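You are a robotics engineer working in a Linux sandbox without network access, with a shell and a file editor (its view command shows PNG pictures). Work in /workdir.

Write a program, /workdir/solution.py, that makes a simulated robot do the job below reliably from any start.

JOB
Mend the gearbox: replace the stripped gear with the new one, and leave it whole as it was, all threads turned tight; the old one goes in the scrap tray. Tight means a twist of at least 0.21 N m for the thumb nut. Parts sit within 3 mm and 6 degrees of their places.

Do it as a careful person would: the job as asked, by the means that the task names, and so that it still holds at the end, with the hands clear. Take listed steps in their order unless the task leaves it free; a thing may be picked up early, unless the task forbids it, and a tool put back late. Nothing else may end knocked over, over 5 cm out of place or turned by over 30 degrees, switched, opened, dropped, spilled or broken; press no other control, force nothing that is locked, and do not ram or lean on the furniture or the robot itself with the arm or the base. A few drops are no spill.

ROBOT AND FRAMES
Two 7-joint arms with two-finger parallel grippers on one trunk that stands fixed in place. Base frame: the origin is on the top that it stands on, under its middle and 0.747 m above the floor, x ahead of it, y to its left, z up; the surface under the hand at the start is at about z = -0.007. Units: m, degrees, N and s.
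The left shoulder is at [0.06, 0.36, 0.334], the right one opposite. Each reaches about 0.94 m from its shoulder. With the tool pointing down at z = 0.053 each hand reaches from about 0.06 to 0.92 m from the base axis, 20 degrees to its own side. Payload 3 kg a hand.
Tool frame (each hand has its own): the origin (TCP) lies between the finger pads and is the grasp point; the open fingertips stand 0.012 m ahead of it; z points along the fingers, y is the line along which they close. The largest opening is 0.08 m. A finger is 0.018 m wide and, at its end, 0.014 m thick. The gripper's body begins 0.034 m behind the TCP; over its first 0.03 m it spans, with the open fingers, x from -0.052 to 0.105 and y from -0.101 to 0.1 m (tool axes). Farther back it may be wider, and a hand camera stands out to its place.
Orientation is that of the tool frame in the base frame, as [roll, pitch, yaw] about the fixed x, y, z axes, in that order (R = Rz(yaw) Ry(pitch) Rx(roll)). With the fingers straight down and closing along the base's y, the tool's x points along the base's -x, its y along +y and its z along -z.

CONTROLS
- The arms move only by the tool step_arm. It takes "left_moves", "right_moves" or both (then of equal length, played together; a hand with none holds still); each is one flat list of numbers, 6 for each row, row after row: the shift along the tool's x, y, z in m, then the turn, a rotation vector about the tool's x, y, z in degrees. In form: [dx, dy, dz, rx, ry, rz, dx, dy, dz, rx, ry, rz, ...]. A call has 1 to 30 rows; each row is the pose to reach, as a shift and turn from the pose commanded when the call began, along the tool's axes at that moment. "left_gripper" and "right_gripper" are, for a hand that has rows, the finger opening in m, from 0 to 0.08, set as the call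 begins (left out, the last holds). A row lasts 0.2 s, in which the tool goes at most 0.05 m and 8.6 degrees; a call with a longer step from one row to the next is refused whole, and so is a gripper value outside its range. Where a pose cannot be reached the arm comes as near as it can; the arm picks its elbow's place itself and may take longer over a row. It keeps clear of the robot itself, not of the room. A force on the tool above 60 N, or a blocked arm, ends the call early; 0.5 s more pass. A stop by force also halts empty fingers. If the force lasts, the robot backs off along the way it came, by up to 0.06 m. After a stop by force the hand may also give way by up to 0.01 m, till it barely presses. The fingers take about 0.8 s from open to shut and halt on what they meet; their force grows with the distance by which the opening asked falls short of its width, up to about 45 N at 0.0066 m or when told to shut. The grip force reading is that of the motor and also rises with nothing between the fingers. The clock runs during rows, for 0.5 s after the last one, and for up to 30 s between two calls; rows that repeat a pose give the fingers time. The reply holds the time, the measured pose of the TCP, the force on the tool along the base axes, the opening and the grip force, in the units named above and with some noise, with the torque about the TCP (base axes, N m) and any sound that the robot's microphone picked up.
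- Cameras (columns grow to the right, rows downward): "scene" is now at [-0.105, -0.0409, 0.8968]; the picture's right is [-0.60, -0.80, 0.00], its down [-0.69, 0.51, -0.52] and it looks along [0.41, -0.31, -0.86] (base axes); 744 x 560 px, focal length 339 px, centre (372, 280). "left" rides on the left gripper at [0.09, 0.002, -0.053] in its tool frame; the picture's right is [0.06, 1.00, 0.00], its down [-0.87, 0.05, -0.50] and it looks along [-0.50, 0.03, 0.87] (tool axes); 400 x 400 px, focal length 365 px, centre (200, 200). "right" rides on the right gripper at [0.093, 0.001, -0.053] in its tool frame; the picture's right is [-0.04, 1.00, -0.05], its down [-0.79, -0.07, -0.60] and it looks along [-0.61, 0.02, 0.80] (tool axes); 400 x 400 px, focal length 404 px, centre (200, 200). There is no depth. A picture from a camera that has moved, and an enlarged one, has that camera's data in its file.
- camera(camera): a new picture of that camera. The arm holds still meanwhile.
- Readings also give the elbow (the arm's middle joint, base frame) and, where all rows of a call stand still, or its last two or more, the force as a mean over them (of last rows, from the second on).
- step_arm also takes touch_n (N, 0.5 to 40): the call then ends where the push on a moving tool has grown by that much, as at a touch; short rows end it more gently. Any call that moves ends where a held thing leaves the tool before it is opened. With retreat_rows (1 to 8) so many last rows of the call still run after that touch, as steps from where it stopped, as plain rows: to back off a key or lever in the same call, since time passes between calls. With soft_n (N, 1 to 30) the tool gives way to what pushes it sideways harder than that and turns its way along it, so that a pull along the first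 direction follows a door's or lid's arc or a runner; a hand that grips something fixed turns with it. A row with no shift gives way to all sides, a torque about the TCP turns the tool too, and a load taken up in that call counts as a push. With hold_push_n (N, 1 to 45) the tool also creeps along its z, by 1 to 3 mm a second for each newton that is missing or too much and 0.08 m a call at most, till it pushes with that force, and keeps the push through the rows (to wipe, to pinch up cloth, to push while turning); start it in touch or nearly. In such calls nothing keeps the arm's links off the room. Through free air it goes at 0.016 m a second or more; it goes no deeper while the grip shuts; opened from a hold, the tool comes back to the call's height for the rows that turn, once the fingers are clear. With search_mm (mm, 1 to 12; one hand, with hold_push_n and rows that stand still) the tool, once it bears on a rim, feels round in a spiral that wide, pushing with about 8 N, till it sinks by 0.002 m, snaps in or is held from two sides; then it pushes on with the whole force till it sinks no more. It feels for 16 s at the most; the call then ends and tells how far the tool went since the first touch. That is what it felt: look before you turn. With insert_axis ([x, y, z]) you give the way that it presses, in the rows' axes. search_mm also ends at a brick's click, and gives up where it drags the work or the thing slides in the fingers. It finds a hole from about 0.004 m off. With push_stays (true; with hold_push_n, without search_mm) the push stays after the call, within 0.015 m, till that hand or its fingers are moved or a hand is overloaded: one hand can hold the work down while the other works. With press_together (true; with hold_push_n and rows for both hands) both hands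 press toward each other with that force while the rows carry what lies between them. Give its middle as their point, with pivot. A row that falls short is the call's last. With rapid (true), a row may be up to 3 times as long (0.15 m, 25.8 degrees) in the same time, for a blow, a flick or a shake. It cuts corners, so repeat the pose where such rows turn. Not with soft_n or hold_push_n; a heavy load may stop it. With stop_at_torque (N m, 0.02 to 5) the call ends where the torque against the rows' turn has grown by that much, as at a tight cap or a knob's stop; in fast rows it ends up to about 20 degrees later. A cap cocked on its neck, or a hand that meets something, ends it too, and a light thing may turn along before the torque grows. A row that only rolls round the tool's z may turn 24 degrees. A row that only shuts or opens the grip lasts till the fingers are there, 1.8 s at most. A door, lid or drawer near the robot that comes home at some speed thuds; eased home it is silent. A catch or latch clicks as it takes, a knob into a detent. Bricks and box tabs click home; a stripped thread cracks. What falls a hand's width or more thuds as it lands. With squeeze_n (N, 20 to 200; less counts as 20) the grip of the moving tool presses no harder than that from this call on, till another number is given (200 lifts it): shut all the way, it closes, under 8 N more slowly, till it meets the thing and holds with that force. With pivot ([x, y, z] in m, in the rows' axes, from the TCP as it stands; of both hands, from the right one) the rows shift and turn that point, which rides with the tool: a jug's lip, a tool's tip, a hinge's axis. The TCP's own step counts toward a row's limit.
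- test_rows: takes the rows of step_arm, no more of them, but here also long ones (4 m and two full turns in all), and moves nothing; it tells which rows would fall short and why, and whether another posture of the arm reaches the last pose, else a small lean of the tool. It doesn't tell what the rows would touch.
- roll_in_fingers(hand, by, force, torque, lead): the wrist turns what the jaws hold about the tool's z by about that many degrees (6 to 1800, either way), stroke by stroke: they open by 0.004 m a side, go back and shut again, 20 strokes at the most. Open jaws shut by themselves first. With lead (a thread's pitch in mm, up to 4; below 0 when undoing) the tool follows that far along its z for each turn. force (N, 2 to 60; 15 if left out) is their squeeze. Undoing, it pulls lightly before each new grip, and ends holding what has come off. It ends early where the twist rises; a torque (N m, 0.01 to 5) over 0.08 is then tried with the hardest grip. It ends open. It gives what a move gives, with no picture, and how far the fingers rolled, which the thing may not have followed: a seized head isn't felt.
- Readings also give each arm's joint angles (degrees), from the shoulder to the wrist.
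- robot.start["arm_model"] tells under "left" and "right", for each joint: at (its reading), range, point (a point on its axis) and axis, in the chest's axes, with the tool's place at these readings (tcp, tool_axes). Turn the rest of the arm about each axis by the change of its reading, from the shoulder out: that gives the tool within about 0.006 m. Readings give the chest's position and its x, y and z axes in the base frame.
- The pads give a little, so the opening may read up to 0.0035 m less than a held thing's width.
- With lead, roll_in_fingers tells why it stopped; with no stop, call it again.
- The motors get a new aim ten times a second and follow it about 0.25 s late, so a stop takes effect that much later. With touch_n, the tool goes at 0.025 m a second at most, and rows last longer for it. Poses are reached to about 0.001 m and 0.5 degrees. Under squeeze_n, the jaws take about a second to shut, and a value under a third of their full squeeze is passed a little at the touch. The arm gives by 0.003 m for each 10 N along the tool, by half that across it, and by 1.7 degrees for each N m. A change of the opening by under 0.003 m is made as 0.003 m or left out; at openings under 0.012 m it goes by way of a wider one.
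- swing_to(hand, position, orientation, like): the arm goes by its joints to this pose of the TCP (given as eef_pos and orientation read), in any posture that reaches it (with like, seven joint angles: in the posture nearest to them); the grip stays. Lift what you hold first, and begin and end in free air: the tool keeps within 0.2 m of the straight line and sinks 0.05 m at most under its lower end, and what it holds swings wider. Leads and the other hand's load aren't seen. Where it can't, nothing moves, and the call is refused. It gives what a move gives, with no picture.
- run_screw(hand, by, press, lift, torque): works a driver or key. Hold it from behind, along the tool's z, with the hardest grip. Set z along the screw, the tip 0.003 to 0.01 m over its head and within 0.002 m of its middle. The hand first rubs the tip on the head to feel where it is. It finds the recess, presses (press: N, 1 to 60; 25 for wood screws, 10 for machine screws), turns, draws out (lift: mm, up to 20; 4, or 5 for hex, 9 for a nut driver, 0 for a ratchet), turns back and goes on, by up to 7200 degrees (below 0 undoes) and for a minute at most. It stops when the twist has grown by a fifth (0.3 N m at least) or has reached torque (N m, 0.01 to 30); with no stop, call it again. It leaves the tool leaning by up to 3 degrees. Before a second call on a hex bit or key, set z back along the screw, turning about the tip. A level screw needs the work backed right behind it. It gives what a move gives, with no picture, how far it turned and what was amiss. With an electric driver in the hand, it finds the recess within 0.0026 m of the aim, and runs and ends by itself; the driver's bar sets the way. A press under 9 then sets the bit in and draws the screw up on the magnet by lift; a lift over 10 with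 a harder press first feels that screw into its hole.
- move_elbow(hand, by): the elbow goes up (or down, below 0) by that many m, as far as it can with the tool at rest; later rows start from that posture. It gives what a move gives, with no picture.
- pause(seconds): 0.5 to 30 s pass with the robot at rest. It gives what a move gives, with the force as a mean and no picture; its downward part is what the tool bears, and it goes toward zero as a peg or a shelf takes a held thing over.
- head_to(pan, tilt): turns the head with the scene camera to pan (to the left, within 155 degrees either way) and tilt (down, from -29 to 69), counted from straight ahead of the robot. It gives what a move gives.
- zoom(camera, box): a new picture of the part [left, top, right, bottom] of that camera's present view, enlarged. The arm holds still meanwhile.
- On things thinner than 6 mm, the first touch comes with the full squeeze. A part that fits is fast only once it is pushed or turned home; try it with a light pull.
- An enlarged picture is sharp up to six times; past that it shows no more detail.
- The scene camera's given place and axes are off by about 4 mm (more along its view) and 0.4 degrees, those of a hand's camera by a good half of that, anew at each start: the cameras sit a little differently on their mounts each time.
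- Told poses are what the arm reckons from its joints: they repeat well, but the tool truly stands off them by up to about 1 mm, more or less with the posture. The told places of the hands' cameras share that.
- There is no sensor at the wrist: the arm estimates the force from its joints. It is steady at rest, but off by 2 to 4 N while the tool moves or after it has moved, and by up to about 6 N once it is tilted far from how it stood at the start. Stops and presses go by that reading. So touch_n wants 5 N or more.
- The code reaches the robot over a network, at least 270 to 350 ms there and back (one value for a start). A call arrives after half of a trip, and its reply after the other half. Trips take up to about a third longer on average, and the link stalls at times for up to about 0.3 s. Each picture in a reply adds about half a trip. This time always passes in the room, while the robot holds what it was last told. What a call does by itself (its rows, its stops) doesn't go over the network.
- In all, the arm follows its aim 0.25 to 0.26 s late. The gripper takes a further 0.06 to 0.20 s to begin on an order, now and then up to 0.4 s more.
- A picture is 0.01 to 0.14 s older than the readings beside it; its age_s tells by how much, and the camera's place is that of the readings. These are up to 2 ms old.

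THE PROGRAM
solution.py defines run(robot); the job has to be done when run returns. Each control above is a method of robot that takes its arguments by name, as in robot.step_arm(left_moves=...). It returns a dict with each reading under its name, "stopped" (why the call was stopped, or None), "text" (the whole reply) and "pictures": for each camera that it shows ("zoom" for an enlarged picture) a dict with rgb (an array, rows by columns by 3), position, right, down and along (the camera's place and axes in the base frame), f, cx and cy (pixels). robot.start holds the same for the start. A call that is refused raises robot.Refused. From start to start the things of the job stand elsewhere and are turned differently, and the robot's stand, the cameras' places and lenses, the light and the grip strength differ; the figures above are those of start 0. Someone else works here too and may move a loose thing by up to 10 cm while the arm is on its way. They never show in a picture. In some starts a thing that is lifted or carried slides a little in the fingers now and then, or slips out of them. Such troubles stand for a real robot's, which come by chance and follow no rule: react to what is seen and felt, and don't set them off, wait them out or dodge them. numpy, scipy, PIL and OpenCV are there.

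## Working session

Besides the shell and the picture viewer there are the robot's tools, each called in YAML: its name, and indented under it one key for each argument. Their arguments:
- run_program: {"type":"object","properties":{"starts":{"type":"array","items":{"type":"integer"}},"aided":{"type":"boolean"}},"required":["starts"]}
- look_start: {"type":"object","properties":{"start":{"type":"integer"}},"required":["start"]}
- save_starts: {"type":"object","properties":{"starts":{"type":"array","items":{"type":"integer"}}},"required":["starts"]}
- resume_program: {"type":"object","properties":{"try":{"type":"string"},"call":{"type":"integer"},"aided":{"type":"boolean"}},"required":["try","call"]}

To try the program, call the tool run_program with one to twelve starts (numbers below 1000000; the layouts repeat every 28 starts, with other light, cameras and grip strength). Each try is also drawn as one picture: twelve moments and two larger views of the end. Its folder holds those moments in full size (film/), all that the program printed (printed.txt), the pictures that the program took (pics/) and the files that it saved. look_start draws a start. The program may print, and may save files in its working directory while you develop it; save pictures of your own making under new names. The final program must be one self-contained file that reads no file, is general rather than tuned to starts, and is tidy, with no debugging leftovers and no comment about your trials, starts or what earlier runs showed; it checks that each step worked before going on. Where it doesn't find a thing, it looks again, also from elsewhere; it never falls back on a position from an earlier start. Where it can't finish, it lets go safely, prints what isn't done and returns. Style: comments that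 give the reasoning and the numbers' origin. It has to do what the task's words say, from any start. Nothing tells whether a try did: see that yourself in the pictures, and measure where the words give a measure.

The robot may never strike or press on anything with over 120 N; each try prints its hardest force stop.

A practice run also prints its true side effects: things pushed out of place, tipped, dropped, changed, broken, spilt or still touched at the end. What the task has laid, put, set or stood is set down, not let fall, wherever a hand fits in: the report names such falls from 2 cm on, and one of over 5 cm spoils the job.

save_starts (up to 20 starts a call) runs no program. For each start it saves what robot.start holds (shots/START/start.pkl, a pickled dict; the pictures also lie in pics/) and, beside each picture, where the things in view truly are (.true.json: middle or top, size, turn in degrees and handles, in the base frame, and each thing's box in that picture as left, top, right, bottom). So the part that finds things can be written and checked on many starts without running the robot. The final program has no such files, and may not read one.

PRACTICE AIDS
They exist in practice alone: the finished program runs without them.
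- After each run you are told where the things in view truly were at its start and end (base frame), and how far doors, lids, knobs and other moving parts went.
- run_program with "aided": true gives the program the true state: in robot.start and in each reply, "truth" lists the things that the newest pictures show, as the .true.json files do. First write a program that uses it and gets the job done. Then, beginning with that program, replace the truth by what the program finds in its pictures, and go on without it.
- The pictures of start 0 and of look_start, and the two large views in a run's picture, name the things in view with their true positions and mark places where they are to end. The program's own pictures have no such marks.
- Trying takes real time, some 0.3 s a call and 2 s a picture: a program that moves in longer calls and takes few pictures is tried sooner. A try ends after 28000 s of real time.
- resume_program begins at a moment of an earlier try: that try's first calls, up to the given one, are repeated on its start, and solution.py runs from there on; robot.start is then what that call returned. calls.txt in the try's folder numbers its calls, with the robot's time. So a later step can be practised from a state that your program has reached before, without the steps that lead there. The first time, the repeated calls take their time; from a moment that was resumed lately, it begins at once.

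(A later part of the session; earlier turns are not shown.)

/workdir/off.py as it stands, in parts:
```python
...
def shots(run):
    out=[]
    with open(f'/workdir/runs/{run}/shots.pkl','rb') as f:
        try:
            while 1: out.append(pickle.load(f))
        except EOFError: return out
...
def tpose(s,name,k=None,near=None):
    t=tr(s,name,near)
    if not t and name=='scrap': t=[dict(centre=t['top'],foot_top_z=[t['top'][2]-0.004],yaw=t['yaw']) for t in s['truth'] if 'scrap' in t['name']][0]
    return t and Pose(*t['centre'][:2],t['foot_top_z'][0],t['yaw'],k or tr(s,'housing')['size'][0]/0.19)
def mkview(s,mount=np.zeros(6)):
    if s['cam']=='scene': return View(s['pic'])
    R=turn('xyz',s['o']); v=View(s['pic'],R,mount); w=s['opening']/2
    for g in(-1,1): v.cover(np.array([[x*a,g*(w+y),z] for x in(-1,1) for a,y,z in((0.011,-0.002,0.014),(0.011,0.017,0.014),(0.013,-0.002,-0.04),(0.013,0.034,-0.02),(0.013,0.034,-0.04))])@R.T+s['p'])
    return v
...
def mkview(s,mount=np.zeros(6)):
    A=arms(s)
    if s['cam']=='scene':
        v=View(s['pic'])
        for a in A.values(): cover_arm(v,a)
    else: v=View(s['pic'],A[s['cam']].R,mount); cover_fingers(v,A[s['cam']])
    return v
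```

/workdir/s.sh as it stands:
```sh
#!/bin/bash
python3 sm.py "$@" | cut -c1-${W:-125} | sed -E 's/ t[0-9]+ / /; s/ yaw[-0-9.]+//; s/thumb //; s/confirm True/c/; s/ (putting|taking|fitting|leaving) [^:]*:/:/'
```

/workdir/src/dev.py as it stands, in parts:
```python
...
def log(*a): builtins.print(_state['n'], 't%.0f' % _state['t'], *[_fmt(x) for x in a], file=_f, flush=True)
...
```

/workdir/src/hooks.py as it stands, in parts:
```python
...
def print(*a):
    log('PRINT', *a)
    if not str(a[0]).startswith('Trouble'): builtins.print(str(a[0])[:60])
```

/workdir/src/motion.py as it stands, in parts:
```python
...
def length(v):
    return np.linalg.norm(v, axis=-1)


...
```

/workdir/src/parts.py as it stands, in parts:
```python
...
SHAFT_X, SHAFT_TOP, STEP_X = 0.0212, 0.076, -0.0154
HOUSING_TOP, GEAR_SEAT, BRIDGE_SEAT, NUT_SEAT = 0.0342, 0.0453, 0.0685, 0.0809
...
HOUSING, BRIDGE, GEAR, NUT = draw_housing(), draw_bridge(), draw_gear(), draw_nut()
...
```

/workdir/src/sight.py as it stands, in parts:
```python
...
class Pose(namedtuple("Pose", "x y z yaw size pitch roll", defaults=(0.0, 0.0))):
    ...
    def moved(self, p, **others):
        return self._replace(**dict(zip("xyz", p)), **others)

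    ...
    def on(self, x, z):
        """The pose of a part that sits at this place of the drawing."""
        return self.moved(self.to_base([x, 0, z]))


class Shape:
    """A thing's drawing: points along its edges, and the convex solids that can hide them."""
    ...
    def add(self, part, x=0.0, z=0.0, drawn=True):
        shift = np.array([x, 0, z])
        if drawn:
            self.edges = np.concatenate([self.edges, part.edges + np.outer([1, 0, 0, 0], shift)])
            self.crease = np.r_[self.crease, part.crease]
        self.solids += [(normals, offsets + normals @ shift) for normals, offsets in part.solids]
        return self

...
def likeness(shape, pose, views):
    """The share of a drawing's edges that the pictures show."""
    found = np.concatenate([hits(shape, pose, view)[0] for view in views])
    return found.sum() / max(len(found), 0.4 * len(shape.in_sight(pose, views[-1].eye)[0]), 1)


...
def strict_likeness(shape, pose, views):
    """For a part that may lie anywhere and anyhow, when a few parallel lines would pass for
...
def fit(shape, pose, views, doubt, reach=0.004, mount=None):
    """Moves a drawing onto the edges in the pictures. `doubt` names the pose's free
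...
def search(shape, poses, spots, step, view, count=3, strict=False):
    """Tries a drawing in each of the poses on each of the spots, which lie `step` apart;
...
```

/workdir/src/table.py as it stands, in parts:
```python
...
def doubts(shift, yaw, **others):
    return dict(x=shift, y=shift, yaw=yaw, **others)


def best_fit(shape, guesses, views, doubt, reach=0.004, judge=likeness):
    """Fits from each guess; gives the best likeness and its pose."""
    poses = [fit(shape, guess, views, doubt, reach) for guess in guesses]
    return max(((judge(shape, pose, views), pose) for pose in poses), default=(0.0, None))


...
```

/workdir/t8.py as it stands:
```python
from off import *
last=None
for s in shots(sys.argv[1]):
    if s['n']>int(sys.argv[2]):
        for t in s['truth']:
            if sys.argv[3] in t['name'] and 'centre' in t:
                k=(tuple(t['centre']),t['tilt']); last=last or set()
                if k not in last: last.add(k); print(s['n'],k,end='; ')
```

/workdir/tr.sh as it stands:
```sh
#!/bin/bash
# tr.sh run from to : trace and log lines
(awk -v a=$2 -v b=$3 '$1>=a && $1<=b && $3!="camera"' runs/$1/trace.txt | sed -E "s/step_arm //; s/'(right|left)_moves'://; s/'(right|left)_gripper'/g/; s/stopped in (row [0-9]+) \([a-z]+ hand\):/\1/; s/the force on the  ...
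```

run_program:
  starts: [63,74,46,30,31,33,36,37,41,50,52,55]
  aided: true

```text
start 63: the program ran to its end; ended at 2138 s after 1050 calls; force stops 0; side effects: none; picture: runs/036_start63/film.png
truly, at the start (base frame, m): gearbox housing middle [0.265, -0.357, 0.044], turned -155.0 degrees; step gear middle [0.279, -0.351, 0.049], turned -155.0 degrees; new gear middle [0.342, -0.505, 0.007], turned 144.0 degrees; gear bridge middle [0.265, -0.357, 0.072], turned -155.0 degrees; thumb nut middle [0.334, -0.325, 0.086], turned 80.0 degrees; stripped gear middle [0.246, -0.366, 0.054], turned -155.0 degrees; gearbox leaflet middle [0.583, -0.268, 0.121], turned -89.0 degrees
truly, at the end (base frame, m): gearbox housing middle [0.263, -0.357, 0.044], turned -156.0 degrees; step gear middle [0.278, -0.351, 0.049], turned -156.0 degrees; new gear middle [0.244, -0.366, 0.054], turned -157.0 degrees; gear bridge middle [0.264, -0.358, 0.071], turned -156.0 degrees; thumb nut middle [0.333, -0.327, 0.085], turned 151.0 degrees; thumb nut middle [0.194, -0.388, 0.085], turned -29.0 degrees; stripped gear middle [0.364, -0.632, 0.011], turned 178.0 degrees; scrap tray top [0.363, -0.631, 0.001], turned -85.0 degrees
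truly, parts that move: motor pinion turns from 0 (shut) to 360 (open) degrees: 0 at the start, 0 to 0 on the way, 0 at the end
The gearbox is mended.

start 74: the program ran to its end; ended at 1567 s after 686 calls; force stops 0; side effects: none; picture: runs/036_start74/film.png
truly, at the start (base frame, m): gearbox housing middle [0.115, -0.175, 0.042], turned -111.0 degrees; step gear middle [0.12, -0.161, 0.047], turned -111.0 degrees; new gear middle [0.401, -0.213, 0.008], turned -18.0 degrees; gear bridge middle [0.115, -0.175, 0.069], turned -111.0 degrees; thumb nut middle [0.141, -0.108, 0.083], turned 37.0 degrees; thumb nut middle [0.089, -0.243, 0.084], turned 34.0 degrees; stripped gear middle [0.108, -0.194, 0.052], turned -111.0 degrees; scrap tray top [0.374, -0.423, 0.001], turned 156.0 degrees; gearbox leaflet middle [0.582, -0.156, 0.128], turned -98.0 degrees; scrap tray middle [0.374, -0.423, 0.011], turned 156.0 degrees
truly, at the end (base frame, m): gearbox housing middle [0.114, -0.175, 0.042], turned -112.0 degrees; step gear middle [0.12, -0.161, 0.047], turned -111.0 degrees; new gear middle [0.107, -0.194, 0.059], turned 89.0 degrees; gear bridge middle [0.176, 0.085, 0.003], turned 46.0 degrees; thumb nut middle [0.356, 0.145, 0.005], turned 22.0 degrees; thumb nut middle [0.338, -0.147, 0.011], turned 127.0 degrees; stripped gear middle [0.385, -0.421, 0.011], turned 129.0 degrees; scrap tray top [0.374, -0.423, 0.001], turned 156.0 degrees
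truly, parts that move: motor pinion turns from 0 (shut) to 360 (open) degrees: 0 at the start, 0 to 0 on the way, 0 at the end
Not done: fitting the new gear; fitting the bridge; putting

start 46: the program ran to its end; ended at 2402 s after 1138 calls; force stops 0; side effects: none; picture: runs/036_start46/film.png
truly, at the start (base frame, m): gearbox housing middle [0.115, -0.175, 0.042], turned -111.0 degrees; step gear middle [0.12, -0.161, 0.047], turned -111.0 degrees; new gear middle [0.401, -0.213, 0.008], turned -18.0 degrees; gear bridge middle [0.115, -0.175, 0.069], turned -111.0 degrees; thumb nut middle [0.141, -0.108, 0.083], turned 37.0 degrees; thumb nut middle [0.089, -0.243, 0.084], turned 34.0 degrees; stripped gear middle [0.108, -0.194, 0.052], turned -111.0 degrees; scrap tray top [0.374, -0.423, 0.001], turned 156.0 degrees; gearbox leaflet middle [0.582, -0.156, 0.128], turned -98.0 degrees; scrap tray middle [0.374, -0.423, 0.011], turned 156.0 degrees
truly, at the end (base frame, m): gearbox housing middle [0.11, -0.172, 0.042], turned -117.0 degrees; step gear middle [0.116, -0.159, 0.047], turned -117.0 degrees; new gear middle [0.101, -0.189, 0.052], turned 79.0 degrees; gear bridge middle [0.11, -0.171, 0.069], turned -117.0 degrees; thumb nut middle [0.142, -0.107, 0.082], turned -177.0 degrees; thumb nut middle [0.077, -0.236, 0.082], turned 18.0 degrees; stripped gear middle [0.387, -0.422, 0.011], turned 137.0 degrees; scrap tray top [0.374, -0.423, 0.001], turned 156.0 degrees
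truly, parts that move: motor pinion turns from 0 (shut) to 360 (open) degrees: 0 at the start, 0 to 0 on the way, 0 at the end
The gearbox is mended.

start 30: the program ran to its end; ended at 1655 s after 819 calls; force stops 0; side effects: none; picture: runs/036_start30/film.png
truly, at the start (base frame, m): gearbox housing middle [0.279, 0.199, 0.049], turned 35.0 degrees; step gear middle [0.266, 0.19, 0.054], turned 35.0 degrees; new gear middle [0.481, 0.365, 0.011], turned -62.0 degrees; gear bridge middle [0.279, 0.199, 0.078], turned 35.0 degrees; thumb nut middle [0.214, 0.153, 0.095], turned -172.0 degrees; thumb nut middle [0.345, 0.245, 0.093], turned 35.0 degrees; stripped gear middle [0.298, 0.212, 0.059], turned 35.0 degrees; scrap tray top [0.6, 0.584, 0.004], turned 57.0 degrees; gearbox leaflet middle [0.261, 0.613, 0.136], turned 43.0 degrees; scrap tray middle [0.6, 0.584, 0.014], turned 57.0 degrees
truly, at the end (base frame, m): gearbox housing middle [0.281, 0.2, 0.049], turned 34.0 degrees; step gear middle [0.268, 0.19, 0.054], turned 34.0 degrees; new gear middle [0.299, 0.212, 0.059], turned -173.0 degrees; gear bridge middle [0.281, 0.2, 0.078], turned 35.0 degrees; thumb nut middle [0.215, 0.155, 0.093], turned 114.0 degrees; thumb nut middle [0.346, 0.245, 0.093], turned -150.0 degrees; stripped gear middle [0.601, 0.585, 0.015], turned 123.0 degrees; scrap tray top [0.6, 0.584, 0.004], turned 57.0 degrees
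truly, parts that move: motor pinion turns from 0 (shut) to 360 (open) degrees: 0 at the start, 0 to 0 on the way, 0 at the end
The gearbox is mended.

start 31: the program ran to its end; ended at 2478 s after 1175 calls; force stops 0; side effects: none; picture: runs/036_start31/film.png
truly, at the start (base frame, m): gearbox housing middle [0.167, 0.012, 0.046], turned -86.0 degrees; step gear middle [0.166, 0.028, 0.051], turned -86.0 degrees; new gear middle [0.43, -0.182, 0.009], turned 97.0 degrees; gear bridge middle [0.167, 0.012, 0.075], turned -86.0 degrees; thumb nut middle [0.161, 0.09, 0.09], turned -148.0 degrees; thumb nut middle [0.172, -0.065, 0.09], turned 127.0 degrees; stripped gear middle [0.168, -0.009, 0.056], turned -86.0 degrees; scrap tray top [0.231, -0.265, 0.002], turned -99.0 degrees; gearbox leaflet middle [0.574, -0.186, 0.129], turned -93.0 degrees; scrap tray middle [0.231, -0.265, 0.012], turned -99.0 degrees
truly, at the end (base frame, m): gearbox housing middle [0.166, 0.009, 0.046], turned -86.0 degrees; step gear middle [0.164, 0.025, 0.051], turned -86.0 degrees; new gear middle [0.167, -0.012, 0.056], turned -142.0 degrees; gear bridge middle [0.165, 0.01, 0.075], turned -86.0 degrees; thumb nut middle [0.161, 0.087, 0.089], turned 21.0 degrees; thumb nut middle [0.17, -0.068, 0.089], turned 84.0 degrees; stripped gear middle [0.231, -0.264, 0.013], turned -99.0 degrees; scrap tray top [0.231, -0.265, 0.002], turned -99.0 degrees
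truly, parts that move: motor pinion turns from 0 (shut) to 360 (open) degrees: 0 at the start, 0 to 0 on the way, -0 at the end
The gearbox is mended.

start 33: the program ran to its end; ended at 2345 s after 981 calls; force stops 1, the hardest at 60 N; side effects: none; picture: runs/036_start33/film.png
truly, at the start (base frame, m): gearbox housing middle [0.377, -0.363, 0.041], turned -94.0 degrees; step gear middle [0.378, -0.348, 0.047], turned -94.0 degrees; gear bridge middle [0.377, -0.363, 0.07], turned -94.0 degrees; thumb nut middle [0.383, -0.285, 0.085], turned -94.0 degrees; thumb nut middle [0.371, -0.442, 0.086], turned -86.0 degrees; stripped gear middle [0.375, -0.385, 0.052], turned -94.0 degrees; scrap tray top [0.423, -0.655, -0.003], turned 161.0 degrees; scrap tray middle [0.423, -0.655, 0.007], turned 161.0 degrees; motor pinion middle [0.38, -0.314, 0.035], turned to 0.0 degrees (shut 0.0, open 360.0); gearbox leaflet middle [0.647, -0.418, 0.133], turned -84.0 degrees
truly, at the end (base frame, m): gearbox housing middle [0.379, -0.362, 0.041], turned -94.0 degrees; step gear middle [0.379, -0.346, 0.047], turned -96.0 degrees; new gear middle [0.377, -0.384, 0.052], turned -176.0 degrees; gear bridge middle [0.356, -0.28, 0.047], turned -94.0 degrees; thumb nut middle [0.375, 0.046, 0.001], turned 52.0 degrees; thumb nut middle [0.461, -0.516, 0.001], turned -17.0 degrees; stripped gear middle [0.424, -0.657, 0.008], turned 79.0 degrees; scrap tray top [0.423, -0.655, -0.003], turned 161.0 degrees
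truly, parts that move: motor pinion turns from 0 (shut) to 360 (open) degrees: 0 at the start, 0 to 0 on the way, 0 at the end
Not done: fitting the bridge; putting the first nut on; putt

start 36: the program ran to its end; ended at 1695 s after 711 calls; force stops 0; side effects: none; picture: runs/036_start36/film.png
truly, at the start (base frame, m): gearbox housing middle [0.318, -0.329, 0.043], turned -84.0 degrees; step gear middle [0.317, -0.314, 0.048], turned -84.0 degrees; new gear middle [0.282, -0.551, 0.007], turned -152.0 degrees; gear bridge middle [0.318, -0.329, 0.07], turned -84.0 degrees; thumb nut middle [0.31, -0.255, 0.085], turned 145.0 degrees; thumb nut middle [0.326, -0.404, 0.085], turned 127.0 degrees; stripped gear middle [0.321, -0.35, 0.053], turned -84.0 degrees; scrap tray top [0.332, -0.692, 0.0], turned -55.0 degrees; gearbox leaflet middle [0.586, -0.493, 0.136], turned -85.0 degrees; scrap tray middle [0.332, -0.692, 0.01], turned -55.0 degrees; junior robot leaflet middle [0.557, 0.384, 0.136], turned -75.0 degrees
truly, at the end (base frame, m): gearbox housing middle [0.319, -0.329, 0.043], turned -83.0 degrees; step gear middle [0.317, -0.314, 0.048], turned -82.0 degrees; new gear middle [0.282, -0.551, 0.007], turned -152.0 degrees; gear bridge middle [0.446, -0.277, 0.002], turned -149.0 degrees; thumb nut middle [0.388, -0.142, 0.004], turned 116.0 degrees; thumb nut middle [0.4, -0.516, 0.004], turned 133.0 degrees; stripped gear middle [0.322, -0.35, 0.053], turned -82.0 degrees; scrap tray top [0.332, -0.692, 0.0], turned -55.0 degrees
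truly, parts that move: motor pinion turns from 0 (shut) to 360 (open) degrees: -0 at the start, -0 to -0 on the way, -0 at the end
Not done: taking the bridge off; putting the stripped gear i

start 37: the program ran to its end; ended at 1772 s after 901 calls; force stops 0; side effects: none; picture: runs/036_start37/film.png
truly, at the start (base frame, m): gearbox housing middle [0.45, -0.339, 0.041], turned -104.0 degrees; step gear middle [0.454, -0.324, 0.046], turned -104.0 degrees; new gear middle [0.327, -0.538, 0.004], turned 104.0 degrees; gear bridge middle [0.45, -0.339, 0.069], turned -104.0 degrees; thumb nut middle [0.469, -0.264, 0.084], turned 173.0 degrees; thumb nut middle [0.432, -0.414, 0.084], turned -176.0 degrees; stripped gear middle [0.445, -0.36, 0.051], turned -104.0 degrees; scrap tray top [0.503, -0.549, -0.003], turned -79.0 degrees; gearbox leaflet middle [0.63, -0.18, 0.126], turned -80.0 degrees; scrap tray middle [0.503, -0.549, 0.007], turned -79.0 degrees
truly, at the end (base frame, m): gearbox housing middle [0.449, -0.34, 0.041], turned -103.0 degrees; step gear middle [0.453, -0.325, 0.046], turned -103.0 degrees; new gear middle [0.444, -0.361, 0.051], turned -143.0 degrees; gear bridge middle [0.449, -0.341, 0.069], turned -103.0 degrees; thumb nut middle [0.467, -0.265, 0.083], turned 107.0 degrees; thumb nut middle [0.431, -0.415, 0.083], turned 107.0 degrees; stripped gear middle [0.504, -0.548, 0.008], turned -164.0 degrees; scrap tray top [0.503, -0.549, -0.003], turned -79.0 degrees
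truly, parts that move: motor pinion turns from 0 (shut) to 360 (open) degrees: 0 at the start, 0 to 0 on the way, 0 at the end
The gearbox is mended.

start 41: the program ran to its end; ended at 2214 s after 1057 calls; force stops 1, the hardest at 60 N; side effects: none; picture: runs/036_start41/film.png
truly, at the start (base frame, m): gearbox housing middle [0.281, -0.274, 0.045], turned -50.0 degrees; step gear middle [0.271, -0.262, 0.05], turned -50.0 degrees; new gear middle [0.411, -0.208, 0.007], turned -179.0 degrees; gear bridge middle [0.281, -0.274, 0.074], turned -50.0 degrees; thumb nut middle [0.23, -0.213, 0.089], turned -50.0 degrees; thumb nut middle [0.332, -0.336, 0.089], turned -50.0 degrees; stripped gear middle [0.295, -0.291, 0.055], turned -50.0 degrees; scrap tray top [0.29, -0.488, 0.0], turned -106.0 degrees; gearbox leaflet middle [0.592, -0.14, 0.137], turned -92.0 degrees; scrap tray middle [0.29, -0.488, 0.011], turned -106.0 degrees
truly, at the end (base frame, m): gearbox housing middle [0.28, -0.273, 0.045], turned -52.0 degrees; step gear middle [0.27, -0.26, 0.05], turned -52.0 degrees; new gear middle [0.293, -0.29, 0.055], turned 72.0 degrees; gear bridge middle [0.28, -0.273, 0.074], turned -52.0 degrees; thumb nut middle [0.231, -0.21, 0.089], turned 179.0 degrees; thumb nut middle [0.329, -0.335, 0.089], turned -150.0 degrees; stripped gear middle [0.291, -0.49, 0.011], turned -70.0 degrees; scrap tray top [0.29, -0.488, 0.0], turned -106.0 degrees
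truly, parts that move: motor pinion turns from 0 (shut) to 360 (open) degrees: -0 at the start, -0 to -0 on the way, -0 at the end
The gearbox is mended.

start 50: the program ran to its end; ended at 2439 s after 1197 calls; force stops 0; side effects: none; picture: runs/036_start50/film.png
truly, at the start (base frame, m): gearbox housing middle [0.276, -0.234, 0.042], turned -66.0 degrees; step gear middle [0.27, -0.221, 0.047], turned -66.0 degrees; new gear middle [0.344, -0.437, 0.007], turned -100.0 degrees; gear bridge middle [0.276, -0.234, 0.069], turned -66.0 degrees; thumb nut middle [0.247, -0.168, 0.083], turned -33.0 degrees; thumb nut middle [0.306, -0.3, 0.083], turned -147.0 degrees; stripped gear middle [0.285, -0.252, 0.052], turned -66.0 degrees; gearbox leaflet middle [0.601, -0.34, 0.141], turned -84.0 degrees
truly, at the end (base frame, m): gearbox housing middle [0.277, -0.233, 0.042], turned -67.0 degrees; step gear middle [0.271, -0.219, 0.047], turned -67.0 degrees; new gear middle [0.285, -0.251, 0.052], turned -11.0 degrees; gear bridge middle [0.277, -0.233, 0.069], turned -67.0 degrees; thumb nut middle [0.249, -0.166, 0.082], turned 46.0 degrees; thumb nut middle [0.305, -0.299, 0.082], turned -155.0 degrees
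truly, parts that move: motor pinion turns from 0 (shut) to 360 (open) degrees: 0 at the start, 0 to 0 on the way, 0 at the end
The gearbox is mended.

start 52: the program ran to its end; ended at 1622 s after 680 calls; force stops 0; side effects: none; picture: runs/036_start52/film.png
truly, at the start (base frame, m): gearbox housing middle [0.314, 0.251, 0.037], turned -56.0 degrees; step gear middle [0.306, 0.263, 0.042], turned -56.0 degrees; new gear middle [0.311, -0.114, 0.001], turned -122.0 degrees; gear bridge middle [0.314, 0.251, 0.065], turned -56.0 degrees; thumb nut middle [0.273, 0.314, 0.079], turned -56.0 degrees; thumb nut middle [0.356, 0.188, 0.08], turned -120.0 degrees; stripped gear middle [0.326, 0.233, 0.047], turned -56.0 degrees; scrap tray top [0.496, -0.021, -0.006], turned -67.0 degrees; scrap tray middle [0.496, -0.021, 0.004], turned -67.0 degrees; gearbox leaflet middle [0.516, 0.266, 0.117], turned -82.0 degrees; control board middle [0.266, 0.661, 0.0], turned -109.0 degrees
truly, at the end (base frame, m): gearbox housing middle [0.315, 0.251, 0.037], turned -56.0 degrees; step gear middle [0.306, 0.264, 0.042], turned -56.0 degrees; new gear middle [0.311, -0.114, 0.001], turned -122.0 degrees; gear bridge middle [0.303, -0.01, 0.003], turned -150.0 degrees; thumb nut middle [0.205, 0.16, -0.002], turned -158.0 degrees; thumb nut middle [0.22, 0.025, -0.002], turned -165.0 degrees; stripped gear middle [0.327, 0.234, 0.047], turned -56.0 degrees; scrap tray top [0.496, -0.021, -0.006], turned -67.0 degrees
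truly, parts that move: motor pinion turns from 0 (shut) to 360 (open) degrees: -0 at the start, -0 to -0 on the way, -0 at the end
Not done: taking the bridge off; putting the stripped gear i

start 55: the program ran to its end; ended at 2196 s after 1081 calls; force stops 0; side effects: none; picture: runs/036_start55/film.png
truly, at the start (base frame, m): gearbox housing middle [0.353, -0.314, 0.042], turned -93.0 degrees; step gear middle [0.354, -0.3, 0.047], turned -93.0 degrees; new gear middle [0.294, -0.463, 0.008], turned 141.0 degrees; gear bridge middle [0.353, -0.314, 0.068], turned -93.0 degrees; thumb nut middle [0.356, -0.243, 0.083], turned -168.0 degrees; thumb nut middle [0.349, -0.385, 0.081], turned -93.0 degrees; stripped gear middle [0.352, -0.334, 0.051], turned -93.0 degrees; scrap tray top [0.441, -0.635, 0.002], turned -83.0 degrees; scrap tray middle [0.441, -0.635, 0.013], turned -83.0 degrees; gearbox leaflet middle [0.599, -0.211, 0.142], turned -80.0 degrees; control board middle [0.277, 0.211, 0.008], turned -51.0 degrees
truly, at the end (base frame, m): gearbox housing middle [0.352, -0.315, 0.042], turned -94.0 degrees; step gear middle [0.354, -0.301, 0.047], turned -94.0 degrees; new gear middle [0.351, -0.335, 0.051], turned -39.0 degrees; gear bridge middle [0.353, -0.315, 0.068], turned -94.0 degrees; thumb nut middle [0.358, -0.244, 0.081], turned -9.0 degrees; thumb nut middle [0.347, -0.386, 0.081], turned 14.0 degrees; stripped gear middle [0.443, -0.636, 0.012], turned -71.0 degrees; scrap tray top [0.441, -0.635, 0.002], turned -83.0 degrees
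truly, parts that move: motor pinion turns from 0 (shut) to 360 (open) degrees: -0 at the start, -0 to -0 on the way, 0 at the end
The gearbox is mended.
```

```bash
cd /workdir && for s in 74 33 36 52; do ./s.sh 036_start$s 22 | grep -v "REFUSED\|Not done" | cut -c1-110 | uniq -f1; done;  ./s.sh 036_start41 1 | cut -c1-150; grep -c DROP runs/036*/log.txt | cut -d: -f2 | tr '\n' ' '; python3 t8.py 036_start36 700 "bridge" | tail -1;  python3 t8.py 036_start52 670 "bridge" | tail -1;  python3 t8.py 036_start33 970 "bridge" | tail -1
```

```text
== 036_start74 f0 w0 p4 
   228 DROP nut [0.3373,0.073,0.1299]
   318 DROP nut [0.2706,-0.0779,0.1176]
   348 c 0.53 nut err[0.4 -0.1 -0.1] lean180/180 z0
   423 DROP new gear [0.256,-0.0283,0.106]
   459 c 0.46 nut err[-0.7 -0.8 -0.0] lean91/90 z-1
   472: the fingers met something on the way down
== 036_start33 f4 w3 p5 
   203 DROP nut [0.4045,-0.4638,0.1291]
   232 c 0.61 nut err[-0.8 0.4 0.2] lean0/0 z0
   284 DROP stripped gear [0.4225,-0.4939,0.0804]
   324 c 0.6 stripped gear err[-1.2 0.1 0.2] lean0/0 z0
   358 DROP new gear [0.2503,-0.6052,0.0503]
   392 c 0.85 new gear err[-0.4 -0.1 0.2] lean0/0 z0
   441 DROP bridge [0.3699,-0.2388,0.128]
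   471 c 0.77 bridge err[-0.2 -0.1 0.2] lean0/0 z0
   497: the bridge does not go down to its seat
   586: the bridge is nowhere to be seen
   630 c 0.64 nut err[-0.4 -0.2 0.2] lean0/0 z0
   713: the bridge is nowhere to be seen
  ! 1 963 2309.5 s ['stopped in row 7 (right hand): the force on the tool passed its limit at 60 N (the readi
== 036_start36 f0 w0 p2 
   253 DROP bridge [0.4597,-0.2559,0.1272]
   327: the bridge is nowhere to be seen
== 036_start52 f0 w0 p2 
   218 DROP bridge [0.2975,-0.0132,0.0674]
   302: the bridge is nowhere to be seen
== 036_start41 f3 w0 p8 (10)S -1 (6)S 21 25 32 24 48 |30| S -1 (17)S 8 S 57 62 |30| 43 61 |30| 45 34 69 |30| 
  ! 1 339 758.6 st ['stopped in row 16 (right hand): the force on the tool passed its limit at 60 N (the read
4 2 4 1 2 4 4 4 1 4 4 3 709 ((0.446, -0.277, 0.002), 180); 678 ((0.303, -0.01, 0.003), 90); 979 ((0.356, -0.28, 0.047), 90); 
```

```bash
cd /workdir && awk '$1>=423 && $1<=475' runs/036_start74/log.txt | grep -v " seek \|refine True" | cut -c1-130 | head; ./tr.sh 036_start74 468 472 8 | cut -c1-170; echo; awk '$1>=471 && $1<=500' runs/036_start33/log.txt | grep -v " seek " | cut -c1-150 | head -24;  ./tr.sh 036_start33 481 499 20 | grep -v "^[0-9]* t" | cut -c1-150; ./tr.sh 036_start41 337 340 8 | cut -c1-200;  ./tr.sh 036_start33 962 963 8 | cut -c1-200
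```

```text
423 t954 DROP new gear [0.256,-0.0283,0.106]
424 t956 PRINT Trouble in fitting the new gear: the new gear slipped out of the fingers
434 t970 height_on_seat sits 0.0078 0.61 new gear T(new gear [0.255,-0.028,0.059] y74.0 t3)
459 t1079 confirm True 0.46 thumb nut err[-0.7 -0.8 -0.0] yaw0.1 lean91/90 z-1
472 t1115 PRINT Trouble in fitting the new gear: the fingers met something on the way down
468 1106.7 swing_to {'hand':'right','position':[.244,-.056,.189],'like':[58.831,-18.47,-.106,163.077,-.246,35.638,-.058],'orientation':[-179.95,-.1,-120.904]} [.2439,-.05
469 t1107 refine True 0.5 gearbox err[0.6 0.1 -0.3] yaw-0.1 lean0/0
470 1111.1 {(12,[-.03,.005,.0951,-.019,-.1118,-33.7868]),g:.031} [.2552,-.0281,.0935] [179.9,0,-87.3] [-1.5,-.3,1.1] [-.01,-.1,-.03] .0306 .1 [59.8,4.1,-.2,158.7,.5,17.2,
471 1113.8 {(9,[-0,-.0001,.0301,0,0,0]),'touch_n':9} [.2558,-.0284,.0694] [179.9,.1,-87.4] [-1.9,-.2,2] [-.01,-.17,.04] .0306 .1 [59.5,9.2,0,158,.4,12.8,-33.6] ["row 9 TO
472 1114.9 {(1,[-0,0,-.002,0,0,0])} [.2559,-.0284,.0713] [179.9,0,-87.4] [-1.6,-.2,.4] [-.07,-.15,-.03] .0306 .1 [59.4,8.8,.1,158.1,.5,13.2,-33.6]
472 t1115 PRINT Trouble in fitting the new gear: the fingers met something on the way down

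471 t1008 confirm True 0.77 bridge err[-0.2 -0.1 0.2] yaw-0.1 lean0/0 z0
474 t1016 refine True 0.4 bridge err[-17.8 -62.8 0.2] yaw-0.3 lean0/0
478 t1022 take_hold  see_hold 0.22 bridge err[-18.0 -62.7 0.2] yaw-0.3 lean0/0
481 t1027 follow_slide  see_hold [0,-0,-0.5] bridge err[-11.1 -64.4 1.0] yaw0.4 lean0/0
483 t1031 offer bridge err[-11.8 -64.4 1.0] yaw0.4 lean0/0 aim [-0.2,-0.3] gearbox err[-0.5 -0.1 0.2] yaw-0.5 lean0/0
485 t1042 feel_for_hole 0.011
487 t1046 wiggle 0.0109
489 t1064 feel_for_hole 0.0106
491 t1069 wiggle 0.0106
493 t1087 feel_for_hole 0.0051
495 t1091 wiggle 0.0049
497 t1110 feel_for_hole 0.0044
497 t1110 PRINT Trouble in fitting the bridge: the bridge does not go down to its seat
499 t1113 follow_slide  see_hold [0.8,0.7,-6] bridge err[-9.5 -64.8 -11.2] yaw1.5 lean13/15
500 t1113 follow_slide  see_hold [0.8,0.7,-6] bridge err[-9.5 -64.8 -11.2] yaw1.5 lean13/15
482 1029.2 {(3,[-.0001,.0003,.0219,-.1,-.0001,-.0567])} [.383,-.3622,.1074] [-179.8,.1,-100.4] [-.2,-.2,1] [-.19,-.04,-.08] .0266 46.2 [12.3,-7.1,-14.
483 1030.7 swing_to {'hand':'right','position':[.383,-.362,.108],'like':[.015,-6.89,-.453,170.066,-.151,16.683,-79.933],'orientation':[-179.9,.05,-100
484 1032.4 {(18,[0,.0001,.0342,0,0,0]),'touch_n':6} [.3834,-.3626,.1034] [-179.8,.4,-100.3] [-.7,-2,2.2] [.05,-.17,-.02] .0266 46.0 [1.9,-5.8,-2.5,169
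485 1041.5 {(2,[0,0,0,0,0,0]),'hold_push_n':8,'search_mm':3} [.384,-.3655,.0883] [-179.4,8.5,-99] [1.5,-.4,.8] [.05,-.04,.09] .0266 45.4 [9.8,-1.5,-7,
486 1042.8 {(8,[.0022,.0002,.0148,0,0,0]),'touch_n':7} [.384,-.3655,.0883] [-179.4,8.6,-99] [1.5,.2,-.1] [-.04,0,.06] .0266 45.7 [9.8,-1.5,-7,168.1,36
487 1046.0 {(12,[.0003,0,.002,0,0,0])} [.3845,-.3656,.0882] [-179,8.5,-98.5] [.3,1.9,6.3] [-.72,.24,-.02] .0266 45.5 [10,-1.4,-6.9,168.1,37.4,13.1,-11
488 1047.3 {(7,[.0019,.0001,.0128,0,0,0]),'touch_n':8} [.3841,-.3656,.0882] [-179.1,8.5,-98.7] [2.3,0,-3.3] [-.25,.21,-.14] .0266 46.1 [10,-1.4,-7,168
489 1064.5 {(2,[0,0,0,0,0,0]),'hold_push_n':8,'search_mm':3} [.3816,-.3663,.0879] [-179.3,8.5,-99] [2.8,-3.3,5.7] [-.38,.07,.08] .0266 45.6 [9.5,-1.7,
490 1065.8 {(8,[.0022,.0002,.0144,0,0,0]),'touch_n':9} [.3813,-.3663,.088] [-179.4,8.5,-99.1] [1,-.9,2.6] [-.36,.09,.19] .0266 46.3 [9.5,-1.7,-6.8,168
491 1069.1 {(12,[.0003,0,.002,0,0,0])} [.3812,-.3661,.0879] [-179.1,8.3,-98.7] [0,-2.9,12.6] [-.32,.26,-.05] .0266 45.5 [9.7,-1.7,-6.7,168.7,36.9,12.9
492 1070.5 {(7,[.0019,.0001,.0125,0,0,0]),'touch_n':10} [.3818,-.3655,.0883] [-179,8.4,-98.7] [1.2,-.9,4.6] [-.1,.26,0] .0266 46.0 [9.9,-1.7,-6.8,168.
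493 1086.6 {(2,[0,0,0,0,0,0]),'hold_push_n':8,'search_mm':3} [.3836,-.3684,.0823] [-178.9,11.7,-96.2] [2.3,-.2,1.8] [-.14,.18,.15] .0266 46.3 [9.5,.3,
494 1088.1 {(5,[.0018,.0002,.0089,0,0,0]),'touch_n':11} [.3842,-.3695,.0822] [-178.9,11.7,-96.2] [.2,-.6,2.1] [-.17,.06,.16] .0266 46.2 [9.4,.4,-7.1,1
337 t751 follow_slide  see_hold [0,-0,0.4] thumb nut err[-0.2 -0.1 0.2] yaw0.3 lean0/0
338 754.7 {(8,[-.0519,-.1272,-.0009,.0748,.0065,-9.9805])} [.4452,-.4555,.0456] [180,-.1,-178.7] [-1.1,-2.4,-.3] [.09,.01,.08] .0289 56.0 [-13.3,15.3,-.5,154.9,.3,9.9,-15.3]
339 758.6 {(17,[.0001,.0003,.0367,0,0,0]),'touch_n':6} [.4452,-.4543,.0135] [-180,-.1,-178.8] [-1.4,-2.3,.3] [.21,-.07,-.01] .0289 55.7 [-13.4,22,-.2,153.3,.5,4.8,-15.3] ['row 16 the force on the tool
340 759.9 {(1,[0,0,0,0,0,0]),g:.041} [.4452,-.4543,.0135] [-180,-.1,-178.8] [-1.5,-2.3,.9] [.21,-.07,-.01] .0409 .0 [-13.4,22,-.3,153.3,.5,4.8,-15.3]
962 2307.2 {(4,[0,0,-.006,0,0,0])} [.4185,-.293,.0949] [179.7,-.4,-176.1] [.9,-2,-13.3] [.19,.15,-.06] .0073 46.0 [5.2,1.5,5.3,162.1,.7,16.7,5.9]
963 2309.5 {(7,[.0369,.0098,.0001,.0658,-.1441,-12.2985])} [.3897,-.2862,.1023] [-179.9,.1,-165.8] [2.5,-1.4,2.4] [.16,.35,.01] .0088 .2 [6.8,-3.6,6.2,167.3,1.2,16.2,-2.3] ['row 7 the force on the too
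```

```bash
cd /workdir && cat > t23.py <<'E'
from off import *
import re
out=[]
for d in sorted(glob.glob('runs/03[56]_*')):
    r=d[5:]; L=[l.split() for l in open(d+'/log.txt') if ' refine ' in l and ' bridge ' in l]
    if not L: continue
    S={s['n']:s for s in shots(r) if s['n'] in [int(l[0]) for l in L]}
    for l in L:
        s=S[int(l[0])]; v=mkview(s); p=tpose(s,'bridge'); e=[float(x) for x in re.findall(r'err\[(.*?)\]',' '.join(l))[0].split()]
        p=fit(BRIDGE,p.moved(p.xy+np.array(e[:2])/1000),[v],doubts(.004,3,z=.003),.004)
        out.append((round(float(strict_likeness(BRIDGE,p,[v])),2),round(float(likeness(BRIDGE,p,[v])),2),l[3],r[2:3]+r[9:],l[0],round(float(length(e[:2])))))
print(len(out),sorted(out)[:14])
E
python3 t23.py; grep -h "take_hold.*bridge" runs/0[23]*/log.txt | awk '{print $5}' | sort -n | head -8 | tr '\n' ' '; echo; grep -h "take_hold" runs/0[23]*/log.txt | grep -v bridge | awk '{print $5}' | sort -n | head -12 | tr '\n' ' '; echo; grep "refine False" runs/03*/log.txt | awk '{print $6,$7}' | cut -d'[' -f1 | sort | uniq -c
```

```text
100 [(0.0, 0.07, 'True', '572', '457', 279), (0.05, 0.07, 'False', '633', '534', 373), (0.06, 0.07, 'False', '633', '637', 373), (0.06, 0.08, 'False', '633', '830', 373), (0.07, 0.08, 'False', '633', '734', 373), (0.09, 0.18, 'True', '572', '423', 280), (0.09, 0.19, 'True', '572', '355', 280), (0.09, 0.2, 'True', '572', '455', 280), (0.19, 0.37, 'True', '633', '474', 65), (0.3, 0.3, 'True', '630', '421', 1), (0.31, 0.31, 'True', '630', '302', 1), (0.31, 0.31, 'True', '630', '375', 1), (0.33, 0.33, 'True', '596', '692', 0), (0.48, 0.59, 'True', '674', '626', 0)]
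0.22 0.56 0.56 0.57 0.57 0.59 0.59 0.59 
0.02 0.03 0.06 0.06 0.08 0.09 0.1 0.11 0.11 0.11 0.13 0.15 
      7 bridge err
     10 gearbox err
     13 new gear
      2 stripped gear
     45 thumb nut
```

```bash
cd /workdir && grep "take_hold" runs/0[23]*/log.txt | awk '$5<0.35' | cut -c6-120 | sed 's/\/log.txt//; s/take_hold  see_hold//' | tail -14; cat > t24.py <<'E'
from off import *
import re
out=[]
SH={0:Shape().add(HOUSING).add(GEAR,SHAFT_X,GEAR_SEAT,drawn=False),1:Shape().add(HOUSING).add(GEAR,SHAFT_X,GEAR_SEAT,drawn=False).add(BRIDGE,0,BRIDGE_SEAT)}
for d in sorted(glob.glob('runs/036_*')):
    r=d[5:]; L=[l.split() for l in open(d+'/log.txt') if ' refine True' in l and ' gearbox ' in l]
    L=sorted(L,key=lambda l:float(l[4]))[:8]
    S={s['n']:s for s in shots(r) if s['n'] in [int(l[0]) for l in L]}
    for l in L:
        s=S[int(l[0])]; v=mkview(s); p=tpose(s,'housing')
        if not p: continue
        sc,k,q=max((*best_fit(sh,[p],[v],doubts(.004,3,z=.003),.004)[:1],k,best_fit(sh,[p],[v],doubts(.004,3,z=.003),.004)[1]) for k,sh in SH.items())
        w=best_fit(SH[k],[q.on(0.05,0)],[v],doubts(.004,8),.003)
        out.append((round(float(strict_likeness(SH[k],q,[v])),2),round(float(sc),2),float(l[4]),round(float(w[0]),2),round(float(strict_likeness(SH[k],w[1],[v])),2)))
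print(len(out),sorted(out)[:8],np.max(out,axis=0))
E
python3 t24.py
```

```text
035_start35:179 t383  0.08 thumb nut err[-0.3 0.2 3.2] yaw12.4 lean0/0
035_start35:270 t625  0.28 thumb nut err[-2.1 1.3 0.7] yaw1.3 lean90/90
035_start35:406 t931  0.06 thumb nut err[-0.2 0.1 3.0] yaw3.8 lean0/0
035_start68:376 t877  0.33 stripped gear err[0.5 0.3 -1.9] yaw0.0 lean0/0
035_start74:226 t541  0.11 thumb nut err[-3.2 0.2 2.2] yaw1.8 lean0/0
035_start96:323 t748  0.32 stripped gear err[0.1 0.5 -1.2] yaw0.1 lean0/0
036_start31:275 t616  0.33 thumb nut err[0.1 -0.3 -0.3] yaw-0.1 lean0/180
036_start31:482 t1153  0.02 thumb nut err[-0.9 -0.3 -5.3] yaw0.4 lean1/180
036_start33:478 t1022  0.22 bridge err[-18.0 -62.7 0.2] yaw-0.3 lean0/0
036_start37:233 t563  0.26 thumb nut err[0.3 -2.8 0.7] yaw3.5 lean38/38
036_start46:188 t462  0.11 thumb nut err[-0.4 0.0 3.0] yaw6.3 lean0/0
036_start50:681 t1508  0.33 thumb nut err[-3.3 4.6 -0.9] yaw-0.3 lean89/90
036_start63:154 t342  0.03 thumb nut err[0.2 0.0 4.2] yaw6.6 lean0/1
036_start63:223 t509  0.1 thumb nut err[1.4 -4.1 -0.2] yaw-0.3 lean90/90
96 [(0.06, 0.1, 0.56, 0.11, 0.07), (0.18, 0.29, 0.57, 0.2, 0.06), (0.18, 0.4, 0.6, 0.43, 0.15), (0.2, 0.41, 0.59, 0.44, 0.15), (0.22, 0.38, 0.53, 0.36, 0.09), (0.22, 0.4, 0.53, 0.36, 0.08), (0.23, 0.37, 0.52, 0.34, 0.11), (0.24, 0.41, 0.48, 0.36, 0.08)] [0.66 0.66 0.66 0.44 0.2 ]
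```

```bash
cd /workdir && ./s.sh 036_start31 22 | cut -c1-110; grep -h "finish" runs/03[56]*/log.txt | grep -c t180; python3 - <<'E'
import glob,re,numpy as np
for d in sorted(glob.glob('runs/0[123]*')):
    try: L=open(d+'/log.txt').read().split('\n')
    except: continue
    for l in L:
        if 'Trouble' in l or 'DROP' in l: break
        m=re.search(r'refine \w+ \S+ (.*) err\[(.*?)\] (yaw\S+)',l)
        if m:
            e=np.array(m[2].split(),float)
            if np.linalg.norm(e[:2])>20: print(d[5:],l.split()[0],l.split()[3:5],m[1],e[:2],m[3]); break
E
```

```text
== 036_start31 f0 w0 p9 (25)S 4 ..S 12 S 16 18 30 36 24 49 |30| (14)S 2 (13)S 26 30 40 38 |30| 60 44 |30| 58 8
   151 DROP nut [0.2151,0.1166,0.1345]
   206 c 0.87 nut err[-36.7 47.6 -99.3] lean0/0 z0
   206: there is no room to take the nut
   293 c 0.57 nut err[-0.9 -0.7 -0.1] lean180/180 z0
   358 DROP nut [0.2961,-0.0832,0.1236]
   384 c 0.52 nut err[-1.2 -0.6 -0.4] lean90/90 z-2
   393 c 0.53 nut err[-0.8 -0.1 -5.3] lean1/180 z31
   393: there is no room to take the nut
   416: there is no room to take the nut
   496 c 0.52 nut err[-0.8 -0.1 -0.6] lean180/180 z0
   573 c 0.48 nut err[-0.2 -0.1 -0.4] lean90/90 z-1
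   587 c 0.6 stripped gear err[-0.5 -1.0 -0.4] lean0/0 z0
   671 c 0.75 nut err[-0.7 -0.6 -0.4] lean0/0 z0
   900 c 0.69 nut err[-0.8 -0.8 -0.4] lean0/0 z0
   928 c 0.63 nut err[-0.5 -0.5 -0.4] lean0/0 z0
0
019_start4 205 ['False', '0.16'] bridge [57.9 17.5] yaw1.4
019_start78 227 ['False', '0.08'] new gear [-28.2  94.6] yaw-0.3
025_start34 462 ['False', '0.16'] gearbox [-15.1  13.8] yaw14.7
025_start83 214 ['False', '0.13'] gearbox [30.  5.] yaw-25.3
025_start86 253 ['False', '0.16'] bridge [-44.7  75.1] yaw0.2
028_start83 256 ['False', '0.09'] new gear [ 24.9 -58.1] yaw-6.2
028_start90 50 ['False', '0.15'] new gear [59.9  7.7] yaw0.7
030_start34 58 ['False', '0.07'] new gear [-82.6  31.5] yaw-1.4
030_start71 290 ['False', '0.11'] thumb nut [-60.3  -6.1] yaw0.7
030_start84 307 ['False', '0.31'] bridge [-30.3  96.4] yaw-0.3
031_start65 242 ['False', '0.12'] thumb nut [-49.5  55.5] yaw-2.0
036_start41 65 ['False', '0.12'] new gear [  1.2 -53.4] yaw-0.7
```

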